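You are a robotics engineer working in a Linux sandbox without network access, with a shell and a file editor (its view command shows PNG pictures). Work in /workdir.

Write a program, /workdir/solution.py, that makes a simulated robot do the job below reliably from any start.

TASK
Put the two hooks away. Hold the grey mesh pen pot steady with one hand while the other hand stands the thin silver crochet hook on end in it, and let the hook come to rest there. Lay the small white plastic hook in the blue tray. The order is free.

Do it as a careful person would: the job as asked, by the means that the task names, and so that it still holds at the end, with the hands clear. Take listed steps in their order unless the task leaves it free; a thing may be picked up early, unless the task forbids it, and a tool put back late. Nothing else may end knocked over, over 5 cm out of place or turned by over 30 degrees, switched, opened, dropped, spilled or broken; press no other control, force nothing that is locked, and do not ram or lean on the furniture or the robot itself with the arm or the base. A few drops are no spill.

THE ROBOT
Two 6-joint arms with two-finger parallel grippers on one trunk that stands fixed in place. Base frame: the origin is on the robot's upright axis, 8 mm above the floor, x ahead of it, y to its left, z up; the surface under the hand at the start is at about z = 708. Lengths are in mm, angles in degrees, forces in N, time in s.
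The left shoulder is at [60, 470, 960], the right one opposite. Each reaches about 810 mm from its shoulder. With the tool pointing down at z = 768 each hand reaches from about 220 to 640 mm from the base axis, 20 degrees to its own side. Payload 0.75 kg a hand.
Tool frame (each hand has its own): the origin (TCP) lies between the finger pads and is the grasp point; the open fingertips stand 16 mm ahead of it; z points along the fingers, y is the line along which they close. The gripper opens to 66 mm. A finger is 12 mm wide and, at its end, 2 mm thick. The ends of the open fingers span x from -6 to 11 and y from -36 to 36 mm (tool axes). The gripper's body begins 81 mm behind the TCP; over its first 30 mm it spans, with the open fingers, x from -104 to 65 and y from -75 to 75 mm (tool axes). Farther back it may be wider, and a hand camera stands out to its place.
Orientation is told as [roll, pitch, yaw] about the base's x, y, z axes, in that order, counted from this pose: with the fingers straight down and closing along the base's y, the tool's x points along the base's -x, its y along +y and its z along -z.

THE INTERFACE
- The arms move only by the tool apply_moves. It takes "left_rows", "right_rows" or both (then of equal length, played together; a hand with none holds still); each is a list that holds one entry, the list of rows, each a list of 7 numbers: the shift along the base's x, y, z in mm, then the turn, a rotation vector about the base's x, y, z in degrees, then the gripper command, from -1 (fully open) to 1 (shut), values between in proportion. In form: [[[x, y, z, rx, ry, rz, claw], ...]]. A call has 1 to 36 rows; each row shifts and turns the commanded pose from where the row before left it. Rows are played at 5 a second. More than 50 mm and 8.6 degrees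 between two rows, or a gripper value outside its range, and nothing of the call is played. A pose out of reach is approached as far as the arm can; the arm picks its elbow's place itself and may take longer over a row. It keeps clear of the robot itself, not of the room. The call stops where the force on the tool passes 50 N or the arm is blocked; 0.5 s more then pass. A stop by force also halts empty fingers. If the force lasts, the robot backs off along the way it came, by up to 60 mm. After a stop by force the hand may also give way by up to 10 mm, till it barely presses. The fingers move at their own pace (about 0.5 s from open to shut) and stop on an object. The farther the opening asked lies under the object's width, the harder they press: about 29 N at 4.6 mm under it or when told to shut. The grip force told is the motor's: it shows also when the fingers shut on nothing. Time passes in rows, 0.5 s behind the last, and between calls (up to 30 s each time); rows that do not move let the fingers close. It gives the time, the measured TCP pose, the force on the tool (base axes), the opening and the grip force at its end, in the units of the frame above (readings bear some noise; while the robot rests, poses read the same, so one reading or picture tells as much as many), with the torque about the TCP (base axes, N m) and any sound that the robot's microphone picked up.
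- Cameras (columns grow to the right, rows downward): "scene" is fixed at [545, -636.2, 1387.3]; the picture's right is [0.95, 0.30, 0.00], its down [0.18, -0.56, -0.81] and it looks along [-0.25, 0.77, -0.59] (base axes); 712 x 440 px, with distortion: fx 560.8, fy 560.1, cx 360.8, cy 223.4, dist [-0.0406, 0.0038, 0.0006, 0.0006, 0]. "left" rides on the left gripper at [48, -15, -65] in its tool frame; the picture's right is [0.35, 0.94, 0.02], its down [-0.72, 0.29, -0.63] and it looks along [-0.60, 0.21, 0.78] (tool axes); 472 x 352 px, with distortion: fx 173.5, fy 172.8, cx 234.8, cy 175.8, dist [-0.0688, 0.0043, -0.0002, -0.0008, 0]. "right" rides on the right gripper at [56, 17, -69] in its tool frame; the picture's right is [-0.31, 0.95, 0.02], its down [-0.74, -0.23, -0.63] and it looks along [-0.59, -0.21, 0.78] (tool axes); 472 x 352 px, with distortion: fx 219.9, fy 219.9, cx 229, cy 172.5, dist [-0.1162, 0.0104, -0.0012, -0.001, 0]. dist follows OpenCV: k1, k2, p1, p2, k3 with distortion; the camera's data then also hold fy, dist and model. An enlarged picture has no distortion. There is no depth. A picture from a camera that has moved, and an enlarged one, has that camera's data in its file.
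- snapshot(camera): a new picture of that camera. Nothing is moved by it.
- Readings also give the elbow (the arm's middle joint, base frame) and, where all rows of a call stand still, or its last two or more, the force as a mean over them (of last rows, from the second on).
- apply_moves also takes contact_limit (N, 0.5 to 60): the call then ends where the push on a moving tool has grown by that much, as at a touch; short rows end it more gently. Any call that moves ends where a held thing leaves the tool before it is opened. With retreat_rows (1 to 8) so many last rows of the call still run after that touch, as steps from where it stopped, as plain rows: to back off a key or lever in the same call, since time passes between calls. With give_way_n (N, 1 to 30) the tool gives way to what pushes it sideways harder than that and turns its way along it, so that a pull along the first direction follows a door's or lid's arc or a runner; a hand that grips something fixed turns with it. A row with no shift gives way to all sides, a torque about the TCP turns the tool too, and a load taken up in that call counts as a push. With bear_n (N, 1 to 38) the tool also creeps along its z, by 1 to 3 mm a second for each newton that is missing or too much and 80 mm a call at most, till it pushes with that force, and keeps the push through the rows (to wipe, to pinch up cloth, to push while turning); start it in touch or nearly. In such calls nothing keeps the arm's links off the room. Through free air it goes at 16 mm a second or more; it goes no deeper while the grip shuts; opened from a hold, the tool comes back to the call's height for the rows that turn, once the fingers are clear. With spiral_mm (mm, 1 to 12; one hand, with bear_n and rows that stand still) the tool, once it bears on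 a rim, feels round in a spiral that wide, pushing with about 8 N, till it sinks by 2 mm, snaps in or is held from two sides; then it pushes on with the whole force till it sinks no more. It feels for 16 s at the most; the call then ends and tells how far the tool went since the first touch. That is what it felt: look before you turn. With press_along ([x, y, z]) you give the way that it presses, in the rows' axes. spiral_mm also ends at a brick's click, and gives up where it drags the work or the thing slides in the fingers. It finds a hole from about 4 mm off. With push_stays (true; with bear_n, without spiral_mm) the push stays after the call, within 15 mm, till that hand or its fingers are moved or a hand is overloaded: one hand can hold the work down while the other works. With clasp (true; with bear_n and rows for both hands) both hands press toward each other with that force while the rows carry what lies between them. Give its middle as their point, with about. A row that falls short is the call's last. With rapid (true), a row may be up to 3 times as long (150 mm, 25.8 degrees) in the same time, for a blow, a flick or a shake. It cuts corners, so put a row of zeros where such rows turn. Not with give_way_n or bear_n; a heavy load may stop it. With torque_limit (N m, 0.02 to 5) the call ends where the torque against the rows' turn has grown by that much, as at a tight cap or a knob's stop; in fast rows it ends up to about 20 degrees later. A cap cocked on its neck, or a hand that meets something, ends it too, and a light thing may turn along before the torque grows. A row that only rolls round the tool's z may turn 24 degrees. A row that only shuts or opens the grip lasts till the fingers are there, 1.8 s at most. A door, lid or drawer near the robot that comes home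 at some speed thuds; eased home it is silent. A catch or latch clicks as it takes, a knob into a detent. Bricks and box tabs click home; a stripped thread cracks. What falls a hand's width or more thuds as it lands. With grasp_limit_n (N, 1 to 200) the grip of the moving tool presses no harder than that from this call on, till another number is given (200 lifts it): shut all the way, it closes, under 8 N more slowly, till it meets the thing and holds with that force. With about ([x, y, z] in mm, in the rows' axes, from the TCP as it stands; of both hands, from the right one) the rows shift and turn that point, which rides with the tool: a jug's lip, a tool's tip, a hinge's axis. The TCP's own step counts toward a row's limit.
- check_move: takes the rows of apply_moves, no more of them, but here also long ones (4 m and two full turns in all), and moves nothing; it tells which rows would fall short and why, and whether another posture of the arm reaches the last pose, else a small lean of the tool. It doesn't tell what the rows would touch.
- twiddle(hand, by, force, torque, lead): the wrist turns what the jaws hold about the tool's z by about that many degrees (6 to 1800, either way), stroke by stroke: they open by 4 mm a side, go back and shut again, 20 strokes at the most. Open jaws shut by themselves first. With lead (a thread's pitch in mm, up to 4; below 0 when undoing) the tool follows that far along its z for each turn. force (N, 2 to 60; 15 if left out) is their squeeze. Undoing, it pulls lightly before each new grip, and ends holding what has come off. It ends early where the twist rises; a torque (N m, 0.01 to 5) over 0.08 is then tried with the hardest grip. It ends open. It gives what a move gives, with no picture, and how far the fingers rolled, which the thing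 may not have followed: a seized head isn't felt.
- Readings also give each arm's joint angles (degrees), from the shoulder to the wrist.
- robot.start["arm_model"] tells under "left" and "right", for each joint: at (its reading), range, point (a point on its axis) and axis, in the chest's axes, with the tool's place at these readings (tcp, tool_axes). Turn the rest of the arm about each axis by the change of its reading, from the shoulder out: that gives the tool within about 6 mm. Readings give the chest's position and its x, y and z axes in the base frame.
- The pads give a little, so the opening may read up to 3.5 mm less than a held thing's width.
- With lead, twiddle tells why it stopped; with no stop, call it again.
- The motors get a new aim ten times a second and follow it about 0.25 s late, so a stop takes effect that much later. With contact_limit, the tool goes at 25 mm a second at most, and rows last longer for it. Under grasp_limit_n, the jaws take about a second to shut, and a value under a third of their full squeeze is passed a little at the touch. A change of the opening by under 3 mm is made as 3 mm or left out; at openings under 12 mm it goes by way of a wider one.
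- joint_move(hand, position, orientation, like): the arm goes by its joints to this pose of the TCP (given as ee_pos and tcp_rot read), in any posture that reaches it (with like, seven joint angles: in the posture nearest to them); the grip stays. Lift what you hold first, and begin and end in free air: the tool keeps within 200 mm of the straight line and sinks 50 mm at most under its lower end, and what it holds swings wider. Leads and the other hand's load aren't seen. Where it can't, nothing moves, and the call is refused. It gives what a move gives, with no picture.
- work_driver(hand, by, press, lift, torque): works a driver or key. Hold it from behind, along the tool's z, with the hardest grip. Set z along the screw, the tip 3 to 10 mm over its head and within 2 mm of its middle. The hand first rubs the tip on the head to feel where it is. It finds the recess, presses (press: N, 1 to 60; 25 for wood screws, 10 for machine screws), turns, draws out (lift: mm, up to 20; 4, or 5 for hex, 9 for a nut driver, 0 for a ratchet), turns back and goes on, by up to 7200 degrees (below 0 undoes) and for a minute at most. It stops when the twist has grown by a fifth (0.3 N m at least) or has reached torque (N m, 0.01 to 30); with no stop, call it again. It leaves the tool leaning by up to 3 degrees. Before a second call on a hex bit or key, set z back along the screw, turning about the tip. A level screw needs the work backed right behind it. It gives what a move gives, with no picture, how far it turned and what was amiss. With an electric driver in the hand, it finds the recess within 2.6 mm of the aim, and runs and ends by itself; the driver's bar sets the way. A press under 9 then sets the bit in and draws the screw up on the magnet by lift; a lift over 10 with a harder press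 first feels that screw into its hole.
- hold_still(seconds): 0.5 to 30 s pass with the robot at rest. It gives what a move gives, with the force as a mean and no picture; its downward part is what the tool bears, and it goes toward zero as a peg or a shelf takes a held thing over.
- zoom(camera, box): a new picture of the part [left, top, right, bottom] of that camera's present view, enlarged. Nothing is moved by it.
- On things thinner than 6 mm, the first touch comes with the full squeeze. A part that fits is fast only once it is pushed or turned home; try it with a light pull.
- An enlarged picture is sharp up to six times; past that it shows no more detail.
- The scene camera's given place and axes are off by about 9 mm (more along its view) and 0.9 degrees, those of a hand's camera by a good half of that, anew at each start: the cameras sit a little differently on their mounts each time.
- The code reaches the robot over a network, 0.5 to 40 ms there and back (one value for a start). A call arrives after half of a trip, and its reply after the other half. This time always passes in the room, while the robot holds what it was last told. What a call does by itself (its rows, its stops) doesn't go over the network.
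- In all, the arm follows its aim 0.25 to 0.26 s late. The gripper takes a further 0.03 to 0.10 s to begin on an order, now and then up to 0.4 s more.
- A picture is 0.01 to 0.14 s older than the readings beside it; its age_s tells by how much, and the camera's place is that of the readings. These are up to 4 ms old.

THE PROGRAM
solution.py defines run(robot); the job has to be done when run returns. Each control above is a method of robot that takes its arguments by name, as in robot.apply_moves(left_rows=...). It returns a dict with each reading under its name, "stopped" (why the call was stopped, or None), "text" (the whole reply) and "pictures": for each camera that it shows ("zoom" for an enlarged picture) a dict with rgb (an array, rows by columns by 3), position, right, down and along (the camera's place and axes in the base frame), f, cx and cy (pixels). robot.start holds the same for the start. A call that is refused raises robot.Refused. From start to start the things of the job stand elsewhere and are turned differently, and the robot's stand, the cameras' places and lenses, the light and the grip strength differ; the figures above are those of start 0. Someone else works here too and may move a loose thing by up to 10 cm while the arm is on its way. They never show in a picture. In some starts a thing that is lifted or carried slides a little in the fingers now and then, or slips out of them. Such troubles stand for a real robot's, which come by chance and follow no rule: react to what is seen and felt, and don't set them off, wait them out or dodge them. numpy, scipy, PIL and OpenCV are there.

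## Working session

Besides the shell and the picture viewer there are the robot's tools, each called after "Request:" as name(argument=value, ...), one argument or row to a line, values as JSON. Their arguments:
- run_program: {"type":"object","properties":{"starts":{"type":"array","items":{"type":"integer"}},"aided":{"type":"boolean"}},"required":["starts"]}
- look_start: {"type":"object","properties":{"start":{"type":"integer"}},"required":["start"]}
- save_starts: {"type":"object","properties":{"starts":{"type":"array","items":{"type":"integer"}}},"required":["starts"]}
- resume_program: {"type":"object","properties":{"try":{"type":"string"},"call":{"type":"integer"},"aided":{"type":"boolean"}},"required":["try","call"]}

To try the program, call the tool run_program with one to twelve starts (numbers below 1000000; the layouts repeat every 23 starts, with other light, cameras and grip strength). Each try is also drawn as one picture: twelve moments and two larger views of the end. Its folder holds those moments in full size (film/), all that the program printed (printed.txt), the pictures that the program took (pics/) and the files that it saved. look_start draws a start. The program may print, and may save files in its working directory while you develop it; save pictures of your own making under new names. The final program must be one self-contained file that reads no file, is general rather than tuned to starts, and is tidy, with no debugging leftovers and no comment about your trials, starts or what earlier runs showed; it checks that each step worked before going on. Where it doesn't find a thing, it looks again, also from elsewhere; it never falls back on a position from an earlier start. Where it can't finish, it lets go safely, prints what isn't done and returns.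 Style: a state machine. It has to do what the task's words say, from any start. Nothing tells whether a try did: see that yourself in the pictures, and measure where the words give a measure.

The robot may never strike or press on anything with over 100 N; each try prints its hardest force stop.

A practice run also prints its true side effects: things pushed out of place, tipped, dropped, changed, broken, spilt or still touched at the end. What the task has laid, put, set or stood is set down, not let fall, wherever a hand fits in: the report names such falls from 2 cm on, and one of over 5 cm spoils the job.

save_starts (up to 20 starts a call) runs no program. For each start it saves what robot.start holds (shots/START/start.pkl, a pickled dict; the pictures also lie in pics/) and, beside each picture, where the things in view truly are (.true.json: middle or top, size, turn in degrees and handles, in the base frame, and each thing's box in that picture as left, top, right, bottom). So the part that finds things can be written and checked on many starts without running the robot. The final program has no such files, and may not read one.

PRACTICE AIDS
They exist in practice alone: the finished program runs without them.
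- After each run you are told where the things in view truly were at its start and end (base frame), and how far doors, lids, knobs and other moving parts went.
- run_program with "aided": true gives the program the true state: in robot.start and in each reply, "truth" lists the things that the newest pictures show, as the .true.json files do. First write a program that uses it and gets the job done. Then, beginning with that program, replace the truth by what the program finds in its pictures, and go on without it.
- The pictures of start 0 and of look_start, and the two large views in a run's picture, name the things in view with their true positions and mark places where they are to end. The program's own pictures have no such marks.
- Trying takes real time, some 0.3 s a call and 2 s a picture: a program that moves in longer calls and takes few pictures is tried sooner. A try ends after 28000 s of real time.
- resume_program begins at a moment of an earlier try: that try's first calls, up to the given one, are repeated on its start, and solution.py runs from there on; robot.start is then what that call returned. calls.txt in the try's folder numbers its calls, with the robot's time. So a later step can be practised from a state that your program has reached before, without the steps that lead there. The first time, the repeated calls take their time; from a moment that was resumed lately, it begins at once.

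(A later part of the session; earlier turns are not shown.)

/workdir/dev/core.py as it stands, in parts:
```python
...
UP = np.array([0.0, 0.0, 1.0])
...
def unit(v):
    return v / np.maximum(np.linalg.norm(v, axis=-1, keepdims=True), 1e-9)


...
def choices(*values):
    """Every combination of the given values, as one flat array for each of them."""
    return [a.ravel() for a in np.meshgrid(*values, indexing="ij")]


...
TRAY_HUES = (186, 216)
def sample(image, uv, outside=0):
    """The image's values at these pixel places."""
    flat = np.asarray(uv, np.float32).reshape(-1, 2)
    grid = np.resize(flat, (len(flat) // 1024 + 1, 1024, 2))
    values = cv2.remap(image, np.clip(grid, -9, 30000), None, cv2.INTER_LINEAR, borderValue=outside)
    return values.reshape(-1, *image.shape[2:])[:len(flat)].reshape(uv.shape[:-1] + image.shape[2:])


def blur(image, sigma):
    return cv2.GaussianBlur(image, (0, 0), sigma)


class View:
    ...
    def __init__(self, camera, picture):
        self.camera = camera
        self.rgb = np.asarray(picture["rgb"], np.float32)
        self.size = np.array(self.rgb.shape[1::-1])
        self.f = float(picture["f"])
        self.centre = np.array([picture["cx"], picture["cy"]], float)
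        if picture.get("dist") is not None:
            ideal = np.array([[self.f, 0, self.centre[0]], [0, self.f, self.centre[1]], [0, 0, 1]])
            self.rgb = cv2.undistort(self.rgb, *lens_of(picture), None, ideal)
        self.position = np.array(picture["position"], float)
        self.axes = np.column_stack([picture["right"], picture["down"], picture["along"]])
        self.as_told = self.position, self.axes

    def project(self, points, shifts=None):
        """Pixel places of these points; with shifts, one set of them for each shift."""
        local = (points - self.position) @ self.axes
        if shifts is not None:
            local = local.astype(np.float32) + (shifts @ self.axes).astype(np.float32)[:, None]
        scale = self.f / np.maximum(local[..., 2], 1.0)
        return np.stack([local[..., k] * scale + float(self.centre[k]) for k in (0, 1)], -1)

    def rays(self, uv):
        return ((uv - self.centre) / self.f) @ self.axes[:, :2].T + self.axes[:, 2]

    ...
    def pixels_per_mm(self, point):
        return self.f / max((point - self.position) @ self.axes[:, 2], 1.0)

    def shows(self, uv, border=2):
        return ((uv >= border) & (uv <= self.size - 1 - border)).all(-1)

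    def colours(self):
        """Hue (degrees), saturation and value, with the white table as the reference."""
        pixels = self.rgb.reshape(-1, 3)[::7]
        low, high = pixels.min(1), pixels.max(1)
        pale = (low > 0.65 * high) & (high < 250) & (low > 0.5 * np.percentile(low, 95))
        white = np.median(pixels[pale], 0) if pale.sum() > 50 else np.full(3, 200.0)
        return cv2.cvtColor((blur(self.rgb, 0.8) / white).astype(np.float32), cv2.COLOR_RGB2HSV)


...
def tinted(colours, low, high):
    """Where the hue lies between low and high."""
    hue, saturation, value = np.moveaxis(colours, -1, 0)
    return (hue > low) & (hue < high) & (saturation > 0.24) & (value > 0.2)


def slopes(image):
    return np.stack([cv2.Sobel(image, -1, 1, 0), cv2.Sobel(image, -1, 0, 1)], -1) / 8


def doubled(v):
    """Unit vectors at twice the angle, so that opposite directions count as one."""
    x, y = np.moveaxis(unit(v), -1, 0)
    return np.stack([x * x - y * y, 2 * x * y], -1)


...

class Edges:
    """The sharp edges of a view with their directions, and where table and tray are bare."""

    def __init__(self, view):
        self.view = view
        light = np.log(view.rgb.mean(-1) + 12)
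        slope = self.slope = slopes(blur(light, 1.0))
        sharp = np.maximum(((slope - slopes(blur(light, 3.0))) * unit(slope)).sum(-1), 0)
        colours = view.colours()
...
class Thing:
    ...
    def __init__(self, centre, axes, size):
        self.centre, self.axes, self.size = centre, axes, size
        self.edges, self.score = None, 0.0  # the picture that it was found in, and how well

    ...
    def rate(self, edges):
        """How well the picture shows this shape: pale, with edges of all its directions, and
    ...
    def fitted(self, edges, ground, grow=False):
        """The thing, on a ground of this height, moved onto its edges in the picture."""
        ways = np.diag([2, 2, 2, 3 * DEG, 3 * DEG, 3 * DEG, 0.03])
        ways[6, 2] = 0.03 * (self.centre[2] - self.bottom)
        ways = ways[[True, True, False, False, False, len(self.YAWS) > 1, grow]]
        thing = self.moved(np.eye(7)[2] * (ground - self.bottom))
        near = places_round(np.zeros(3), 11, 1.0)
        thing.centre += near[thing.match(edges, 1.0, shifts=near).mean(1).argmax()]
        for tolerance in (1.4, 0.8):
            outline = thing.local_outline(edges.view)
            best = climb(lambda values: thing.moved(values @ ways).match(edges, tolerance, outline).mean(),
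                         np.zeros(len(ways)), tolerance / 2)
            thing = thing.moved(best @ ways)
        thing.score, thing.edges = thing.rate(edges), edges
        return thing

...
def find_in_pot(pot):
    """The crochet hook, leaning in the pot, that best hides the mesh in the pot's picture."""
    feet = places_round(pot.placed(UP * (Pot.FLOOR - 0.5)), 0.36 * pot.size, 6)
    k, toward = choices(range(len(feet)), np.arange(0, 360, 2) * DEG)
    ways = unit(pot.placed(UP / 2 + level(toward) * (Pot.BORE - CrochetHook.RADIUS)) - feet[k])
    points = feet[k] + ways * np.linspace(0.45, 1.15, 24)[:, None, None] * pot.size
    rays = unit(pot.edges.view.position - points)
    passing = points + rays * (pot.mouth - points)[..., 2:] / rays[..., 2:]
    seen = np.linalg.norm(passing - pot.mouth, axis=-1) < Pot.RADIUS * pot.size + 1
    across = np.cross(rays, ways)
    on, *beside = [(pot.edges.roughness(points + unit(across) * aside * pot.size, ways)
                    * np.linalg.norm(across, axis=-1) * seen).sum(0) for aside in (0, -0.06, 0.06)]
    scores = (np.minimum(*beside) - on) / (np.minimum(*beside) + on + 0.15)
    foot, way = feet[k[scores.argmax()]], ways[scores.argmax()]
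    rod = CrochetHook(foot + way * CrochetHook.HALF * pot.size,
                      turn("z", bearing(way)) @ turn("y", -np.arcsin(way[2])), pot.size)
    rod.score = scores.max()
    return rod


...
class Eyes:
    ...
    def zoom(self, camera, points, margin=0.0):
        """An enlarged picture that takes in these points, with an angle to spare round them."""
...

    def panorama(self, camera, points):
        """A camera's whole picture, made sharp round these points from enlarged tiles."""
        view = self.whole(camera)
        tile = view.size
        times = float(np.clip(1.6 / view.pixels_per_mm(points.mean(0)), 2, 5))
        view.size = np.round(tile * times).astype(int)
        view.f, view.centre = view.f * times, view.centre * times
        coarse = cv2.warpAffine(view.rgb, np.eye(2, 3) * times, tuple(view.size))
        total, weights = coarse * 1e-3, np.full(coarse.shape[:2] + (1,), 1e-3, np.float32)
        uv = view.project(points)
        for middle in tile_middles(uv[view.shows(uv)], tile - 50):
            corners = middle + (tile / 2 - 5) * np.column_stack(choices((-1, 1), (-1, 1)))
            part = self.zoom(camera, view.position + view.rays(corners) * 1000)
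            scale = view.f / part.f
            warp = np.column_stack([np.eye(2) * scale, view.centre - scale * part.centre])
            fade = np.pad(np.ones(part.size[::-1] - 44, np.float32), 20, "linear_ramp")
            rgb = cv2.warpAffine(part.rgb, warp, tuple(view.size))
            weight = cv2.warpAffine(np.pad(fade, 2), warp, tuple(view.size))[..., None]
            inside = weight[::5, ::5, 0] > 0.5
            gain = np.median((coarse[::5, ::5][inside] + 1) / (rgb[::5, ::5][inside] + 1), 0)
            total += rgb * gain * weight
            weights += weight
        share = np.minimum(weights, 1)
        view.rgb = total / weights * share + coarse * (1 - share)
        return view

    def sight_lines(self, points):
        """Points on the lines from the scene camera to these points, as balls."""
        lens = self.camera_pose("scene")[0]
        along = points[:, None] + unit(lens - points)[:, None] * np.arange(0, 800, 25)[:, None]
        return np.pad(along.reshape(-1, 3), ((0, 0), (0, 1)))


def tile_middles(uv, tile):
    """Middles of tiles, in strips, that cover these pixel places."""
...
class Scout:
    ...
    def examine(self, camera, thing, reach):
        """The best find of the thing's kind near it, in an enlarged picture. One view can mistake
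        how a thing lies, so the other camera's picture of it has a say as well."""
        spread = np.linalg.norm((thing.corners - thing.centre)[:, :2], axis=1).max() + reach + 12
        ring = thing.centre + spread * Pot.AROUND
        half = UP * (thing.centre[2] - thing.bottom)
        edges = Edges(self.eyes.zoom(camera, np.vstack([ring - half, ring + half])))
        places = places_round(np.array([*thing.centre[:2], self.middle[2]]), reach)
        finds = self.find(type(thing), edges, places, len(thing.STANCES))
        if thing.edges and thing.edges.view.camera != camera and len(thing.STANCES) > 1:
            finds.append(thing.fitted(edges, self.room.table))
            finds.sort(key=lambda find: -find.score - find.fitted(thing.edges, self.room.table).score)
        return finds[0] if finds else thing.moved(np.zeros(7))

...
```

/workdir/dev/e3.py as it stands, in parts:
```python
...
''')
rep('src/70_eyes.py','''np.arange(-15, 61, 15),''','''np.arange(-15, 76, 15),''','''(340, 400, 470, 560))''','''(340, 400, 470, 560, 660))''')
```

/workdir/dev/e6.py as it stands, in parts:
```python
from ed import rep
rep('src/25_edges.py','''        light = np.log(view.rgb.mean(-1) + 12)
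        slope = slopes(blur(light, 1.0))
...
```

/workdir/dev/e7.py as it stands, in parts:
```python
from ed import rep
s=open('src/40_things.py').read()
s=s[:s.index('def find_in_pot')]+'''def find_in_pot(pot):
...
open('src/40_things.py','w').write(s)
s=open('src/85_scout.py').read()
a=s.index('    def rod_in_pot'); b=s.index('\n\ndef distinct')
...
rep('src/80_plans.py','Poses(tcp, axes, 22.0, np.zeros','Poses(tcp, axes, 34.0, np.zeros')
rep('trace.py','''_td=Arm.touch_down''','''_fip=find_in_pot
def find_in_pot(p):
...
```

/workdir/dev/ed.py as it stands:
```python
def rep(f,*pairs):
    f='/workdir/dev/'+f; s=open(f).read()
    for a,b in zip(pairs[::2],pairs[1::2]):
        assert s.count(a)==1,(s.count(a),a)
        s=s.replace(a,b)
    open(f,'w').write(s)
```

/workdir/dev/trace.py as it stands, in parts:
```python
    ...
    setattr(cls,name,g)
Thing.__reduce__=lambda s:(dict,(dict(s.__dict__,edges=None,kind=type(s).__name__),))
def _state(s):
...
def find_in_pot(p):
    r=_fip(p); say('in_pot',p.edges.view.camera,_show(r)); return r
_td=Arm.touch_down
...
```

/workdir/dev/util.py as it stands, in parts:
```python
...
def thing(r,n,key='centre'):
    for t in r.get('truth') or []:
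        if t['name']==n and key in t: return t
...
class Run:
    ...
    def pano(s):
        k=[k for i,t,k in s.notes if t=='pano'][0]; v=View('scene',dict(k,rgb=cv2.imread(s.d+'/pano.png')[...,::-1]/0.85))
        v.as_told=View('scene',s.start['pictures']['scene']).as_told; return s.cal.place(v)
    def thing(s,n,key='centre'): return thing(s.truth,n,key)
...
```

```bash
cd /workdir/dev && cat > e8.py <<'E'
from ed import rep
rep('src/20_view.py','''    return cv2.GaussianBlur(image, (0, 0), sigma)''','''    return cv2.GaussianBlur(np.asarray(image, np.float32), (0, 0), sigma)''',
'''np.asarray(picture["rgb"], np.float32)''','''np.ascontiguousarray(picture["rgb"], np.uint8)''',
'''cv2.cvtColor((blur(self.rgb, 0.8) / white).astype(np.float32), cv2''','''cv2.cvtColor(blur(self.rgb, 0.8) / np.float32(white), cv2''',
'''    def colours(self):
''','''    def light(self):
        return np.log(self.rgb.mean(-1, dtype=np.float32) + 12)

    def colours(self):
''')
s=open('src/25_edges.py').read()
s=s[:s.index('class Edges:')]+'''def sharp_edges(light):
    """The way that the light's sharp edges run (doubled; faint ones count less, and 1000 is a
    full one), and where they are strong."""
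    slope = slopes(blur(light, 1.0))
    x, y = np.moveaxis(slope * 4000, -1, 0).astype(np.int16, order="C")
    thin = cv2.Canny(x, y, 1, 1, L2gradient=True) > 0
    sharp = np.einsum("ijk,ijk->ij", slopes(blur(light, 1.0) - blur(light, 3.0)), unit(slope)).clip(0)
    usual = cv2.medianBlur(np.uint8(np.minimum(sharp * 2e4, 255)), 61)[thin] / 2e4
    sharp, grain = sharp[thin], np.clip(2.5 * usual, 0.003, 0.011)
    lines, strong = np.zeros(slope.shape, np.int16), np.zeros(light.shape, np.uint8)
    lines[thin] = -1000 * doubled(slope[thin]) * (sharp ** 3 / (sharp ** 3 + grain ** 3))[:, None]
    strong[thin] = sharp > np.maximum(1.7 * grain, 0.011)
    return lines, strong


def roughness(view, points, directions):
    """How much the light varies round these points, along these directions."""
    slope, first, second = slopes(blur(view.light(), 1.0)), [0, 0, 1, 1], [0, 1, 0, 1]
    sigma = 0.6 * view.pixels_per_mm(points.reshape(-1, 3).mean(0))
    uv = view.project(points)
    way = np.float32(unit(view.project(points + directions) - uv))
    squares = sample(blur(slope[..., first] * slope[..., second], sigma), uv)
    return np.abs((squares * way[..., first] * way[..., second]).sum(-1)) ** 0.5


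class Edges:
    """The sharp edges of a view with their directions, and where table and tray are bare."""

    def __init__(self, view):
        self.view = view
        self.lines, strong = sharp_edges(view.light())
        colours = view.colours()
        self.pale = np.uint8((colours[..., 1] < 0.2) & (colours[..., 2] > 0.4))
        self.marked = blur((self.pale | tinted(colours, *TRAY_HUES)) <= cv2.dilate(strong, None), 1.5)
        self.blurred = {}

    def match(self, points, directions, tolerance, shifts=np.zeros((1, 3))):
        """For each shift of these points: how well each lies, within the tolerance (mm), on an
        edge of its direction."""
        view, middle = self.view, shifts.mean(0)
        pixels = tolerance * view.pixels_per_mm(points.mean(0) + middle)
        sigma = 2 ** (round(2 * np.log2(np.clip(pixels, 1, 16))) / 2)
        if sigma not in self.blurred:
            self.blurred[sigma] = np.int16(blur(self.lines, sigma) * np.float32(2.5 * sigma))
        way = doubled(view.project(points + middle + directions) - view.project(points + middle))
        found = sample(self.blurred[sigma], view.project(points, shifts))
        return np.tanh(np.einsum("snk,nk->sn", np.float32(found), np.float32(way * 1.5e-3)))

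    def clutter(self, points, shifts=np.zeros((1, 3))):
        """For each shift of these points: the share of them that do not show bare ground."""
        return sample(self.marked, self.view.project(points, shifts), outside=1).mean(1)


'''
open('src/25_edges.py','w').write(s)
rep('src/40_things.py','self.edges, self.score = None, 0.0','self.view, self.score = None, 0.0','thing.score, thing.edges = thing.rate(edges), edges','thing.score, thing.view = thing.rate(edges), edges.view',
'pot.edges.view.position','pot.view.position','pot.edges.roughness(points','roughness(pot.view, points','0.36 * pot.size, 6)','0.36 * pot.size, 8)')
rep('src/85_scout.py','''        if thing.edges and thing.edges.view.camera != camera and len(thing.STANCES) > 1:
''','''        if thing.view and thing.view.camera != camera and len(thing.STANCES) > 1:
            earlier = Edges(thing.view)
''','find.fitted(thing.edges,','find.fitted(earlier,')
s=open('src/70_eyes.py').read()
a=s.index('    def panorama'); b=s.index('    def sight_lines')
s=s[:a]+'''    def panorama(self, camera, points):
        """A sharp picture of what stands at these points, pieced together from enlarged tiles."""
        whole = self.whole(camera)
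        times = float(np.clip(1.6 / whole.pixels_per_mm(points.mean(0)), 2, 5))
        uv = np.clip(whole.project(np.vstack([points, points + 120 * UP])), 25, whole.size - 25)
        view = copy.copy(whole)
        view.f, view.centre = whole.f * times, (whole.centre - uv.min(0) + 25) * times
        view.size = np.int32((np.ptp(uv, axis=0) + 50) * times)

        def warped(source, image):
            scale = view.f / source.f
            warp = np.column_stack([np.eye(2) * scale, view.centre - scale * source.centre])
            return cv2.warpAffine(image, warp, tuple(view.size))

        coarse = view.rgb = warped(whole, whole.rgb)
        uv = view.project(points)
        for middle in tile_middles(uv[view.shows(uv)], whole.size - 50):
            corners = middle + (whole.size / 2 - 5) * np.column_stack(choices((-1, 1), (-1, 1)))
            tile = self.zoom(camera, view.position + view.rays(corners) * 1000)
            fade = np.pad(np.ones(tile.size[::-1] - 44, np.float32), 20, "linear_ramp")
            rgb, share = warped(tile, tile.rgb), warped(tile, np.pad(fade, 2))
            inside = share[::5, ::5] > 0.5
            gain = np.median((coarse[::5, ::5][inside] + 1.0) / (rgb[::5, ::5][inside] + 1.0), 0)
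            view.rgb = cv2.blendLinear(cv2.transform(rgb, np.diag(gain)), view.rgb, share, 1 - share)
        return view

'''+s[b:]
open('src/70_eyes.py','w').write(s)
rep('trace.py','edges=None,kind','view=None,kind','p.edges.view.camera','p.view.camera')
rep('replay.py','''            assert N==n''','''            while N=='snapshot' and n!=N: s.i+=1; s.p+=1; N,K,R=r.log[s.i]
            assert N==n''',"        if n=='panorama': print(x.rgb.shape)\n","        if n=='panorama': print(x.rgb.shape); cv2.imwrite('../tmp/pano.png',cv2.resize(bgr(x),None,fx=.6,fy=.6,interpolation=cv2.INTER_AREA))\n        if n=='find_in_pot': print('inpot',x.score)\n        if n=='find': print(f'{x[0].NAME[0]}{x[0].score:.2f}',end=' ')\n")
E
python3 e8.py; python3 build.py; python3 lint.py core.py; python3 replay.py 015_start18; grep examine ../runs/015_start18/out.txt | grep -o 'sc0\.[0-9]*' | tr '\n' ' '
```

```text
undefined set()
unused ['__getitem__', '__lt__']
unused attrs []
unknown self attrs set()
long [513, 613, 1273, 1431, 1642, 1790, 1913] lines 1955
base 102
diverged (11, 'apply_moves', 'snapshot')
{'__init__': 10, 'lens_place': 24, 'parking_pose': 3, 'route': 5, 'add': 4, 'overlooking_pose': 9} rss 118 max 135
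sc0.71 sc0.75 sc0.66 sc0.71 sc0.75 sc0.52 sc0.70 sc0.73 sc0.70 sc0.74 sc0.50 sc0.77 
```

```bash
cd /workdir/dev && ls && wc -l src/*.py && cat build.py && cat devlog.py 2>/dev/null | head -80
```

```text
build.py
cal1.py
collect.py
core.py
devlog.py
e1.py
e2.py
e3.py
e4.py
e5.py
e6.py
e7.py
e8.py
ed.py
fake.py
kin.py
lag.py
lint.py
maps.py
mont.py
o.sh
odd.py
ov.py
pics.py
q.sh
replay.py
see.py
showlog.py
src
summ.py
t1.py
t10.py
t11.py
t12.py
t13.py
t14.py
t15.py
t15b.py
t16.py
t17.py
t18.py
t19.py
t2.py
t20.py
t21.py
t22.py
t3.py
t4.py
t5.py
t6.py
t7.py
t8.py
t9.py
tags.py
trace.py
util.py
  148 src/10_base.py
   80 src/20_view.py
   81 src/25_edges.py
  213 src/30_tray.py
  237 src/40_things.py
  110 src/50_room.py
  282 src/60_arm.py
  124 src/70_eyes.py
  205 src/80_plans.py
  190 src/85_scout.py
  285 src/90_job.py
 1955 total
import glob,sys
src=''.join(open(f).read() for f in sorted(glob.glob('/workdir/dev/src/*.py')))
src=src.rstrip('\n')+'\n'
open('/workdir/dev/core.py','w').write(src)
if len(sys.argv)>1:
    extra=''.join('\n\n'+open('/workdir/dev/'+a+'.py').read() for a in sys.argv[1:] if a!='final')
    open('/workdir/solution.py','w').write(src+extra)
# ---- development wrapper (not part of the final program)
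import pickle as _pickle, time as _time, builtins as _b
_run=run
class _Spy:
    def __init__(s,robot): s._r=robot; s.start=robot.start; s.Refused=robot.Refused; s.log=[('start',{},_strip(robot.start))]
    def __getattr__(s,n):
        def f(**k):
            try: r=getattr(s._r,n)(**k)
            except Exception as e:
                s.log.append((n,k,{'refused':str(e)})); raise
            s.log.append((n,k,_strip(r))); return r
        return f
def _strip(r): return dict(r,pictures={c:{k:v for k,v in p.items() if k!='rgb'} for c,p in r.get('pictures',{}).items()})
NOTES=[]
def note(tag,**k): NOTES.append((len(SPY.log)-1,tag,k))
def say(*a): _b.print(f'[{len(SPY.log)-1}]',*a,file=_OUT,flush=True)
def run(robot):
    global SPY,_OUT
    np.set_printoptions(precision=1,suppress=True,linewidth=200)
    SPY=_Spy(robot); _OUT=open('out.txt','w'); t0=_time.time()
    try: _run(SPY)
    finally:
        say('real',round(_time.time()-t0),'cpu',round(_time.process_time()))
        _pickle.dump((SPY.log,NOTES),open('log.pkl','wb'))
```

```bash
cd /workdir/dev && cat src/90_job.py
```

```text
# --------------------------------------------------------------------------------------
# The job
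# --------------------------------------------------------------------------------------

class State(enum.Enum):
    FIND_TRAY = enum.auto()
    CALIBRATE = enum.auto()
    SURVEY = enum.auto()
    CHOOSE = enum.auto()
    PICK_WHITE_HOOK = enum.auto()
    LAY_WHITE_HOOK = enum.auto()
    LAY_BACK_CROCHET_HOOK = enum.auto()
    FETCH_POT = enum.auto()
    HOLD_POT = enum.auto()
    PICK_CROCHET_HOOK = enum.auto()
    STAND_CROCHET_HOOK = enum.auto()
    RELEASE_POT = enum.auto()
    RETURN_POT = enum.auto()
    RECOVER = enum.auto()
    GIVE_UP = enum.auto()
    DONE = enum.auto()


class Job:
    """The state machine: each state is a method that does its step and returns the next state."""
    GOALS = {WhiteHook: "the white hook does not lie in the blue tray",
             CrochetHook: "the crochet hook does not stand in the pen pot"}

    def __init__(self, robot):
        self.link, self.calibration, self.room = Link(robot), Calibration(robot.start), Room()
        self.hands = [Hand(side, self.link, self.calibration, self.room) for side in ("right", "left")]
        self.hands[0].other, self.hands[1].other = self.hands[::-1]
        self.eyes = Eyes(self.link, self.calibration, {hand.side: hand for hand in self.hands})
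        self.scout = Scout(self.eyes, self.room)
        self.things = self.scout.things
        self.worker = self.hands[1]
        self.overviews = []
        self.calibrated = False
        self.to_do = set(self.GOALS)
        self.rod_lifted = False
        self.pot_home = None  # where the pot stood, as long as it stands elsewhere
        self.setbacks = []

    def run(self):
        state = State.FIND_TRAY
        while state is not State.DONE:
            try:
                state = getattr(self, state.name.lower())()
            except Setback as setback:
                self.setbacks.append(str(setback))
                hopeless = len(self.setbacks) > 14 or self.setbacks.count(str(setback)) > 4
                state = State.GIVE_UP if hopeless else State.RECOVER

    def find_tray(self):
        self.calibration.sightings.clear()
        self.scout.park(*self.hands)
        for camera in self.scout.outlooks():
            tray = self.calibration.tray = search_tray(self.eyes.whole(camera))[0]
            if tray is not None and self.scout.sight_tray(camera, 2 * DEG):
                return State.CALIBRATE
        raise Setback("the blue tray was not found")

    def calibrate(self):
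        for hand in self.hands:
            sighted = 0
            for _ in range(9):
                if sighted < 5 and self.scout.overlook(hand, self.scout.tray.place, 27 * DEG):
                    self.overviews.append(self.eyes.whole(hand.side))
                    self.calibration.add_fingers(self.overviews[-1])
                    sighted += self.scout.sight_tray(hand.side, (14 if sighted == 0 else 6) * DEG)
            self.scout.park(hand)
            if sighted < 2:
                raise Setback(f"the {hand.side} hand could not see the tray")
        self.scout.sight_tray("scene", 6 * DEG)
        if self.calibration.worst_misfit() > 4:
            raise Setback("the pictures of the tray do not agree")
        self.calibrated = True
        return State.SURVEY

    def survey(self):
        """See where the things are and what is left to do."""
        self.scout.park(self.worker, self.worker.other)
        self.scout.search([Pot, WhiteHook] + [CrochetHook] * (CrochetHook in self.to_do))
        self.room.map_clutter([self.calibration.place(view) for view in self.overviews],
                              self.scout.tray, self.scout.first.values())
        stood = CrochetHook not in self.to_do
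        done = {WhiteHook: self.white_hook_lies(), CrochetHook: self.crochet_hook_stands()}
        self.to_do = {kind for kind in done if not done[kind]}
        if stood and not done[CrochetHook]:
            raise Setback("the crochet hook is not seen in the pot")
        return State.CHOOSE

    def white_hook_lies(self):
        hook = self.things.get(WhiteHook)
        return hook is not None and self.scout.tray.contains(hook.corners).all()

    def crochet_hook_stands(self):
        rod = self.things.get(CrochetHook)
        elsewhere = CrochetHook in self.to_do and rod is not None and rod.score >= SURE
        if elsewhere or not self.rod_lifted or Pot not in self.things:
            return False
        return self.scout.rod_in_pot(self.nearest_first(Pot)[0])

    def nearest_first(self, kind):
        place = self.things[kind].centre
        return sorted(self.hands, key=lambda hand: np.linalg.norm(place - SHOULDER[hand.side]))

    def choose(self):
        """Choose the next part of the job that can be done, and the hand that does it."""
        pot, rod, hook = map(self.things.get, (Pot, CrochetHook, WhiteHook))
        if WhiteHook in self.to_do and hook:
            for hand in self.nearest_first(WhiteHook):
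                if plan_white_hook(hand, hook, self.scout.tray).possible:
                    self.worker = hand
                    return State.PICK_WHITE_HOOK
        if CrochetHook in self.to_do and rod and pot:
            hands = [hand for hand in self.nearest_first(CrochetHook) if rod_grasps(hand, rod).possible]
            strayed = rod.distance(self.scout.first[CrochetHook]) > 50
            for hand in hands:
                if (rod.distance(pot) > 170 or not strayed) and plan_hold(hand.other, rod, pot).possible:
                    self.worker = hand
                    return State.HOLD_POT
            for hand in hands:
                if strayed and plan_rod_back(hand, rod, self.scout.first[CrochetHook]).possible:
                    self.worker = hand
                    return State.LAY_BACK_CROCHET_HOOK
            if hands:
                return State.FETCH_POT
        if self.pot_home is not None and pot:
            return State.RETURN_POT
        if self.to_do:
            raise Setback("a thing was not found or is out of reach")
        return State.DONE

    def reach_for(self, hand, kind, plan, height):
        """Bring the open hand over a thing, looking at it on the way. Returns the grasp."""
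        purpose = f"to grasp the {kind.NAME}"
        grasp = plan(self.things[kind]).best(purpose)
        thing = self.scout.confirm(hand, kind, hand.joints(grasp.tcp + UP * height, grasp.axes))
        grasp = plan(thing).best(purpose)
        hand.bring_over(grasp, height)
        seen = self.scout.last_look(hand, kind)
        swing = seen.axes @ thing.axes.T
        grasp.tcp, grasp.axes = seen.centre + swing @ (grasp.tcp - thing.centre), swing @ grasp.axes
        hand.grip(grasp.gap)
        hand.settle(grasp.tcp + UP * (height - 12), grasp.axes)
        return grasp

    def pick_white_hook(self):
        hand, tray = self.worker, self.scout.tray
        grasp = self.reach_for(hand, WhiteHook, lambda hook: plan_white_hook(hand, hook, tray), 45)
        hand.settle(grasp.tcp, grasp.axes, step=6)
        hand.close_on(self.things[WhiteHook], 20)
        hand.lift(tray.top - tray.place[2] + 14)
        return State.LAY_WHITE_HOOK

    def lay_white_hook(self):
        hand = self.worker
        for _ in range(4):
            tray = self.scout.tray
            pose = poses_in_tray(hand, hand.grasp, hand.thing, tray).best("to lay the white hook down")
            hand.bring_over(pose, tray.top - tray.floor[2] + 14, margin=8)
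            if not (self.scout.follow_tray(hand.side) or self.scout.follow_tray("scene")):
                break
            if np.linalg.norm(self.scout.tray.place - tray.place) < 8:
                self.scout.note(hand.set_down(pose))
                hand.rise(55)
                return State.SURVEY
        raise Setback("the tray is not under the hand")

    def take_crochet_hook(self, plan):
        hand = self.worker
        grasp = self.reach_for(hand, CrochetHook, plan, 35)
        if not hand.touch_down(grasp.tcp, grasp.axes):
            raise Setback("the fingers did not meet the table")
        hand.close_on(self.things[CrochetHook], 200)
        self.rod_lifted = True
        hand.lift(35)

    def lay_back_crochet_hook(self):
        """Take the crochet hook from where the hands would be in each other's way."""
        hand, first = self.worker, self.scout.first[CrochetHook]
        self.take_crochet_hook(lambda rod: plan_rod_back(hand, rod, first))
        pose = poses_as_first(hand, hand.grasp, hand.thing, first).best("to lay the crochet hook back")
        hand.bring_over(pose, 35)
        self.scout.note(hand.set_down(pose))
        hand.rise(45)
        return State.SURVEY

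    def hold_pot(self):
        hand, rod = self.worker.other, self.things[CrochetHook]
        grasp = self.reach_for(hand, Pot, lambda pot: plan_hold(hand, rod, pot), 35)
        hand.settle(grasp.tcp, grasp.axes, step=6)
        hand.close_on(self.things[Pot], 7)
        return State.PICK_CROCHET_HOOK

    def pick_crochet_hook(self):
        hand, holder = self.worker, self.worker.other

        def plan(rod):
            grasps, costs = plan_rod(hand, rod, holder.thing, [holder.balls(holder.q)])
            return Poses(grasps.tcp, grasps.axes, grasps.gap, costs[0])

        self.take_crochet_hook(plan)
        return State.STAND_CROCHET_HOOK

    def stand_crochet_hook(self):
        hand, holder = self.worker, self.worker.other
        height = holder.thing.size + OVER_RIM
        stands = standing_poses(hand, hand.held, holder.thing)
        stands.cost += stands.crowding(hand, [holder.balls(holder.q)], height, hand.load)[0]
        pose = stands.best("to stand the crochet hook in the pot")
        hand.bring_over(pose, height)
        holder.check_hold()
        self.scout.note(hand.set_down(pose))
        self.link.call("hold_still", seconds=1)
        tcp, axes = hand.pose
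        hand.glide(tcp + 25 * (UP - axes[:, 2]), axes, step=6)
        self.link.call("hold_still", seconds=3)
        self.to_do.remove(CrochetHook)
        return State.RELEASE_POT

    def release_pot(self):
        self.scout.park(self.worker)
        self.worker.other.let_go()
        self.worker.other.rise(45)
        return State.SURVEY

    def fetch_pot(self):
        """Bring a pot that only one hand can reach to where both can."""
        self.move_pot(place_for_pot(self.room, self.things[Pot]))
        return State.SURVEY

    def return_pot(self):
        if np.linalg.norm(self.things[Pot].foot - self.pot_home) > 25:
            self.move_pot(self.pot_home)
            return State.SURVEY
        self.pot_home = None
        return State.CHOOSE

    def move_pot(self, place):
        pot = self.things[Pot]
        hand = min(self.hands, key=lambda hand: plan_pot_move(hand, pot, place).cost.min(initial=np.inf))
        self.worker = hand
        grasp = self.reach_for(hand, Pot, lambda pot: plan_pot_move(hand, pot, place), 45)
        hand.settle(grasp.tcp, grasp.axes, step=6)
        hand.close_on(self.things[Pot], 15)
        if self.pot_home is None:
            self.pot_home = hand.thing.foot
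        hand.lift(15)
        pose = Poses(hand.grasp.tcp + place - hand.thing.foot, hand.grasp.axes, grasp.gap, 0.0)
        hand.settle(pose.tcp + UP * 15, pose.axes, step=10)
        self.scout.note(hand.set_down(pose))
        hand.rise(60)

    def free_hand(self, hand):
        """Put back what the hand still carries, open it and lift it clear."""
        if hand.holds and len(hand.load):
            hand.bring_over(hand.grasp, 35)
            self.scout.note(hand.set_down(hand.grasp))
        hand.let_go()
        if self.calibrated and self.room.clearance(hand.balls(hand.q), ("unmapped",)) < 20:
            hand.rise(45)

    def recover(self):
        for hand in self.hands:
            hand.failures.append(hand.q)
        self.free_hand(self.worker)
        self.scout.park(self.worker)
        self.free_hand(self.worker.other)
        return State.SURVEY if self.calibrated else State.FIND_TRAY

    def give_up(self):
        for hand in (self.worker, self.worker.other):
            for step in (self.free_hand, Hand.let_go, self.scout.park):
                with contextlib.suppress(Setback):
                    step(hand)
        undone = [goal for kind, goal in self.GOALS.items() if kind in self.to_do]
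        undone += ["the pen pot is not back at its place"] * (self.pot_home is not None)
        print(f"Not done: {'; '.join(undone) or 'the last check'}. Reason: {self.setbacks[-1]}.")
        return State.DONE


def run(robot):
    Job(robot).run()
```

```bash
cd /workdir/dev && cat src/10_base.py src/20_view.py src/25_edges.py
```

```text
"""Put the two hooks away.

The left hand lays the white hook in the blue tray. Then the right hand holds the pen pot
by its rim while the left hand stands the crochet hook in it.

Lengths are in mm and angles in radians; places are given in the base frame.
"""
import contextlib
import copy
import enum
import itertools

import cv2
import numpy as np
from scipy import ndimage
from scipy.optimize import least_squares, minimize
from scipy.spatial.distance import cdist
from scipy.spatial.transform import Rotation

DEG = np.pi / 180
UP = np.array([0.0, 0.0, 1.0])


class Setback(Exception):
    """A step did not work."""


class NoWay(Setback):
    """No pose or path was found for a step, so nothing has been moved."""


# --------------------------------------------------------------------------------------
# Geometry and kinematics
# --------------------------------------------------------------------------------------

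SHOULDER = {"left": np.array([60.0, 470.0, 960.0]), "right": np.array([60.0, -470.0, 960.0])}
UPPER_ARM, FOREARM, HAND, ELBOW_SET = 305.9, 300.0, 199.7, 11.25 * DEG
JOINT_LOW = np.array([-110, -75, 30, -150, 14, -165]) * DEG
JOINT_HIGH = np.array([110, 66, 168, 150, 120, 165]) * DEG
FULL_GAP = 66.0
TIP = np.array([4.4, 0.0, 16.0])  # midway between the fingers' ends, tool frame

# Balls (x, y, z, radius; tool frame) that cover one finger and the gripper's body.
FINGER_BALLS = np.array([(4, 0, 11, 5), (1, 1, -1, 9), (-6, 4, -19, 15), (-13, 11, -42, 24),
                         (-20, 14, -68, 32)], float)
BODY_BALLS = np.array([(-15, 54, -92, 30), (-15, -54, -92, 30), (-15, 20, -95, 34),
                       (-15, -20, -95, 34), (-82, 0, -106, 36), (-45, 0, -115, 30),
                       (0, 0, -135, 38), (-15, 0, -170, 42), (0, 0, -200, 38)], float)
NO_LOAD = np.zeros((0, 4))


def unit(v):
    return v / np.maximum(np.linalg.norm(v, axis=-1, keepdims=True), 1e-9)


def bearing(v):
    """The angle of a vector about the upright."""
    return np.arctan2(v[..., 1], v[..., 0])


def level(angle):
    """The level unit vector with this bearing."""
    return np.stack([np.cos(angle), np.sin(angle), np.zeros_like(angle)], -1)


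def turn(axis, angle):
    """Rotation matrices about "x", "y" or "z"."""
    k = "xyz".index(axis)
    i, j = (k + 1) % 3, (k + 2) % 3
    m = np.zeros(np.shape(angle) + (3, 3))
    m[..., k, k] = 1
    m[..., i, i] = m[..., j, j] = np.cos(angle)
    m[..., j, i] = np.sin(angle)
    m[..., i, j] = -np.sin(angle)
    return m


def rotation(vector):
    return Rotation.from_rotvec(vector).as_matrix()


def tool_axes(heading, tilt, roll=0.0):
    """Tool axes whose fingers lean by tilt from straight down toward heading."""
    return turn("z", heading) @ turn("y", np.pi - np.asarray(tilt)) @ turn("z", roll)


def choices(*values):
    """Every combination of the given values, as one flat array for each of them."""
    return [a.ravel() for a in np.meshgrid(*values, indexing="ij")]


def cube(centre, half):
    return centre + np.column_stack(choices((-1, 1), (-1, 1), (-1, 1))) * half


def places_round(centre, reach, step=3.0):
    """A level grid of places within reach of the centre."""
    offsets = np.column_stack(choices(*[np.arange(-reach, reach + 1, step)] * 2, [0.0]))
    return centre + offsets[np.linalg.norm(offsets, axis=1) <= reach]


def reaches(places):
    """How far these places are from each shoulder, on the floor plan."""
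    return np.array([np.linalg.norm((places - at)[:, :2], axis=1) for at in SHOULDER.values()])


def forward(side, q):
    """Elbow, wrist, TCP and tool axes at these joint angles."""
    waist = turn("z", q[..., 0])
    elbow = SHOULDER[side] + (waist @ turn("y", q[..., 1] + ELBOW_SET))[..., 2] * UPPER_ARM
    fore = waist @ turn("y", q[..., 1] + q[..., 2])
    wrist = elbow + fore[..., 2] * FOREARM
    axes = fore @ turn("z", q[..., 3]) @ turn("y", q[..., 4]) @ turn("z", q[..., 5])
    return elbow, wrist, wrist + axes[..., 2] * HAND, axes


def inverse(side, tcp, axes):
    """Joint angles for a tool pose; see slack for whether the arm can take them."""
    wrist = tcp - axes[..., 2] * HAND - SHOULDER[side]
    cosine = ((wrist ** 2).sum(-1) - UPPER_ARM ** 2 - FOREARM ** 2) / (2 * UPPER_ARM * FOREARM)
    bend = np.arccos(np.clip(cosine, -1, 1))
    rise = (np.arctan2(np.hypot(wrist[..., 0], wrist[..., 1]), wrist[..., 2])
            - np.arctan2(FOREARM * np.sin(bend), UPPER_ARM + FOREARM * np.cos(bend)))
    rest = np.swapaxes(turn("z", bearing(wrist)) @ turn("y", rise + bend), -1, -2) @ axes
    return np.stack([bearing(wrist), rise - ELBOW_SET, bend + ELBOW_SET,
                     np.arctan2(rest[..., 1, 2], rest[..., 0, 2]),
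                     np.arccos(np.clip(rest[..., 2, 2], -1, 1)),
                     np.arctan2(rest[..., 2, 1], -rest[..., 2, 0])], -1)


def slack(q):
    """How far the joints are from the ends of their range and the wrist from the waist's axis."""
    out = UPPER_ARM * np.sin(q[..., 1] + ELBOW_SET) + FOREARM * np.sin(q[..., 1] + q[..., 2])
    return np.minimum(np.minimum(q - JOINT_LOW, JOINT_HIGH - q).min(-1), (out - 110) / FOREARM)


def steps_between(tcp, axes):
    """Shifts and turns (degrees) from each of these poses to the next."""
    turns = Rotation.from_matrix(axes[1:] @ np.swapaxes(axes[:-1], -1, -2))
    return np.hstack([np.diff(tcp, axis=0), turns.as_rotvec(degrees=True)])


def ball_gap(a, b):
    """The least distance from each set of balls in a to the set b."""
    apart = cdist(b[:, :3], a[..., :3].reshape(-1, 3)) - b[:, 3:]
    return (apart.min(0).reshape(a.shape[:-1]) - a[..., 3]).min(-1, initial=1000.0)


# --------------------------------------------------------------------------------------
# Pictures
# --------------------------------------------------------------------------------------

TRAY_HUES = (186, 216)


def sample(image, uv, outside=0):
    """The image's values at these pixel places."""
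    flat = np.asarray(uv, np.float32).reshape(-1, 2)
    grid = np.resize(flat, (len(flat) // 1024 + 1, 1024, 2))
    values = cv2.remap(image, np.clip(grid, -9, 30000), None, cv2.INTER_LINEAR, borderValue=outside)
    return values.reshape(-1, *image.shape[2:])[:len(flat)].reshape(uv.shape[:-1] + image.shape[2:])


def blur(image, sigma):
    return cv2.GaussianBlur(np.asarray(image, np.float32), (0, 0), sigma)


class View:
    """A picture without distortion, with the place of its camera."""

    def __init__(self, camera, picture):
        self.camera = camera
        self.rgb = np.ascontiguousarray(picture["rgb"], np.uint8)
        self.size = np.array(self.rgb.shape[1::-1])
        self.f = float(picture["f"])
        self.centre = np.array([picture["cx"], picture["cy"]], float)
        if picture.get("dist") is not None:
            ideal = np.array([[self.f, 0, self.centre[0]], [0, self.f, self.centre[1]], [0, 0, 1]])
            self.rgb = cv2.undistort(self.rgb, *lens_of(picture), None, ideal)
        self.position = np.array(picture["position"], float)
        self.axes = np.column_stack([picture["right"], picture["down"], picture["along"]])
        self.as_told = self.position, self.axes

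    def project(self, points, shifts=None):
        """Pixel places of these points; with shifts, one set of them for each shift."""
        local = (points - self.position) @ self.axes
        if shifts is not None:
            local = local.astype(np.float32) + (shifts @ self.axes).astype(np.float32)[:, None]
        scale = self.f / np.maximum(local[..., 2], 1.0)
        return np.stack([local[..., k] * scale + float(self.centre[k]) for k in (0, 1)], -1)

    def rays(self, uv):
        return ((uv - self.centre) / self.f) @ self.axes[:, :2].T + self.axes[:, 2]

    def at_height(self, uv, z):
        rays = self.rays(uv)
        return self.position + rays * (z - self.position[2]) / np.minimum(rays[..., 2:], -1e-3)

    def pixels_per_mm(self, point):
        return self.f / max((point - self.position) @ self.axes[:, 2], 1.0)

    def shows(self, uv, border=2):
        return ((uv >= border) & (uv <= self.size - 1 - border)).all(-1)

    def light(self):
        return np.log(self.rgb.mean(-1, dtype=np.float32) + 12)

    def colours(self):
        """Hue (degrees), saturation and value, with the white table as the reference."""
        pixels = self.rgb.reshape(-1, 3)[::7]
        low, high = pixels.min(1), pixels.max(1)
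        pale = (low > 0.65 * high) & (high < 250) & (low > 0.5 * np.percentile(low, 95))
        white = np.median(pixels[pale], 0) if pale.sum() > 50 else np.full(3, 200.0)
        return cv2.cvtColor(blur(self.rgb, 0.8) / np.float32(white), cv2.COLOR_RGB2HSV)


def lens_of(picture):
    matrix = np.array([[picture["f"], 0, picture["cx"]],
                       [0, picture.get("fy", picture["f"]), picture["cy"]], [0, 0, 1]], float)
    return matrix, np.array(picture.get("dist", np.zeros(5)), float)


def tinted(colours, low, high):
    """Where the hue lies between low and high."""
    hue, saturation, value = np.moveaxis(colours, -1, 0)
    return (hue > low) & (hue < high) & (saturation > 0.24) & (value > 0.2)


def slopes(image):
    return np.stack([cv2.Sobel(image, -1, 1, 0), cv2.Sobel(image, -1, 0, 1)], -1) / 8


def doubled(v):
    """Unit vectors at twice the angle, so that opposite directions count as one."""
    x, y = np.moveaxis(unit(v), -1, 0)
    return np.stack([x * x - y * y, 2 * x * y], -1)


def points_on(lines, spacing):
    """Evenly spread points on these lines (pairs of ends), and the lines' directions there."""
    points, directions = [], []
    for a, b in lines:
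        count = max(round(np.linalg.norm(b - a) / spacing), 1)
        points.append(a + np.outer((np.arange(count) + 0.5) / count, b - a))
        directions.append(np.tile(unit(b - a), (count, 1)))
    return np.vstack(points), np.vstack(directions)


def climb(score, start, steps):
    """The values near start at which the score is highest."""
    simplex = np.vstack([np.zeros(len(start)), np.eye(len(start))])
    fit = minimize(lambda v: -score(start + v * steps), simplex[0], method="Nelder-Mead",
                   options={"initial_simplex": simplex, "xatol": 0.05, "fatol": 1e-3})
    return start + fit.x * steps


def sharp_edges(light):
    """The way that the light's sharp edges run (doubled; faint ones count less, and 1000 is a
    full one), and where they are strong."""
    slope = slopes(blur(light, 1.0))
    x, y = np.moveaxis(slope * 4000, -1, 0).astype(np.int16, order="C")
    thin = cv2.Canny(x, y, 1, 1, L2gradient=True) > 0
    sharp = np.einsum("ijk,ijk->ij", slopes(blur(light, 1.0) - blur(light, 3.0)), unit(slope)).clip(0)
    usual = cv2.medianBlur(np.uint8(np.minimum(sharp * 2e4, 255)), 61)[thin] / 2e4
    sharp, grain = sharp[thin], np.clip(2.5 * usual, 0.003, 0.011)
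    lines, strong = np.zeros(slope.shape, np.int16), np.zeros(light.shape, np.uint8)
    lines[thin] = -1000 * doubled(slope[thin]) * (sharp ** 3 / (sharp ** 3 + grain ** 3))[:, None]
    strong[thin] = sharp > np.maximum(1.7 * grain, 0.011)
    return lines, strong


def roughness(view, points, directions):
    """How much the light varies round these points, along these directions."""
    slope, first, second = slopes(blur(view.light(), 1.0)), [0, 0, 1, 1], [0, 1, 0, 1]
    sigma = 0.6 * view.pixels_per_mm(points.reshape(-1, 3).mean(0))
    uv = view.project(points)
    way = np.float32(unit(view.project(points + directions) - uv))
    squares = sample(blur(slope[..., first] * slope[..., second], sigma), uv)
    return np.abs((squares * way[..., first] * way[..., second]).sum(-1)) ** 0.5


class Edges:
    """The sharp edges of a view with their directions, and where table and tray are bare."""

    def __init__(self, view):
        self.view = view
        self.lines, strong = sharp_edges(view.light())
        colours = view.colours()
        self.pale = np.uint8((colours[..., 1] < 0.2) & (colours[..., 2] > 0.4))
        self.marked = blur((self.pale | tinted(colours, *TRAY_HUES)) <= cv2.dilate(strong, None), 1.5)
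        self.blurred = {}

    def match(self, points, directions, tolerance, shifts=np.zeros((1, 3))):
        """For each shift of these points: how well each lies, within the tolerance (mm), on an
        edge of its direction."""
        view, middle = self.view, shifts.mean(0)
        pixels = tolerance * view.pixels_per_mm(points.mean(0) + middle)
        sigma = 2 ** (round(2 * np.log2(np.clip(pixels, 1, 16))) / 2)
        if sigma not in self.blurred:
            self.blurred[sigma] = np.int16(blur(self.lines, sigma) * np.float32(2.5 * sigma))
        way = doubled(view.project(points + middle + directions) - view.project(points + middle))
        found = sample(self.blurred[sigma], view.project(points, shifts))
        return np.tanh(np.einsum("snk,nk->sn", np.float32(found), np.float32(way * 1.5e-3)))

    def clutter(self, points, shifts=np.zeros((1, 3))):
        """For each shift of these points: the share of them that do not show bare ground."""
        return sample(self.marked, self.view.project(points, shifts), outside=1).mean(1)
```

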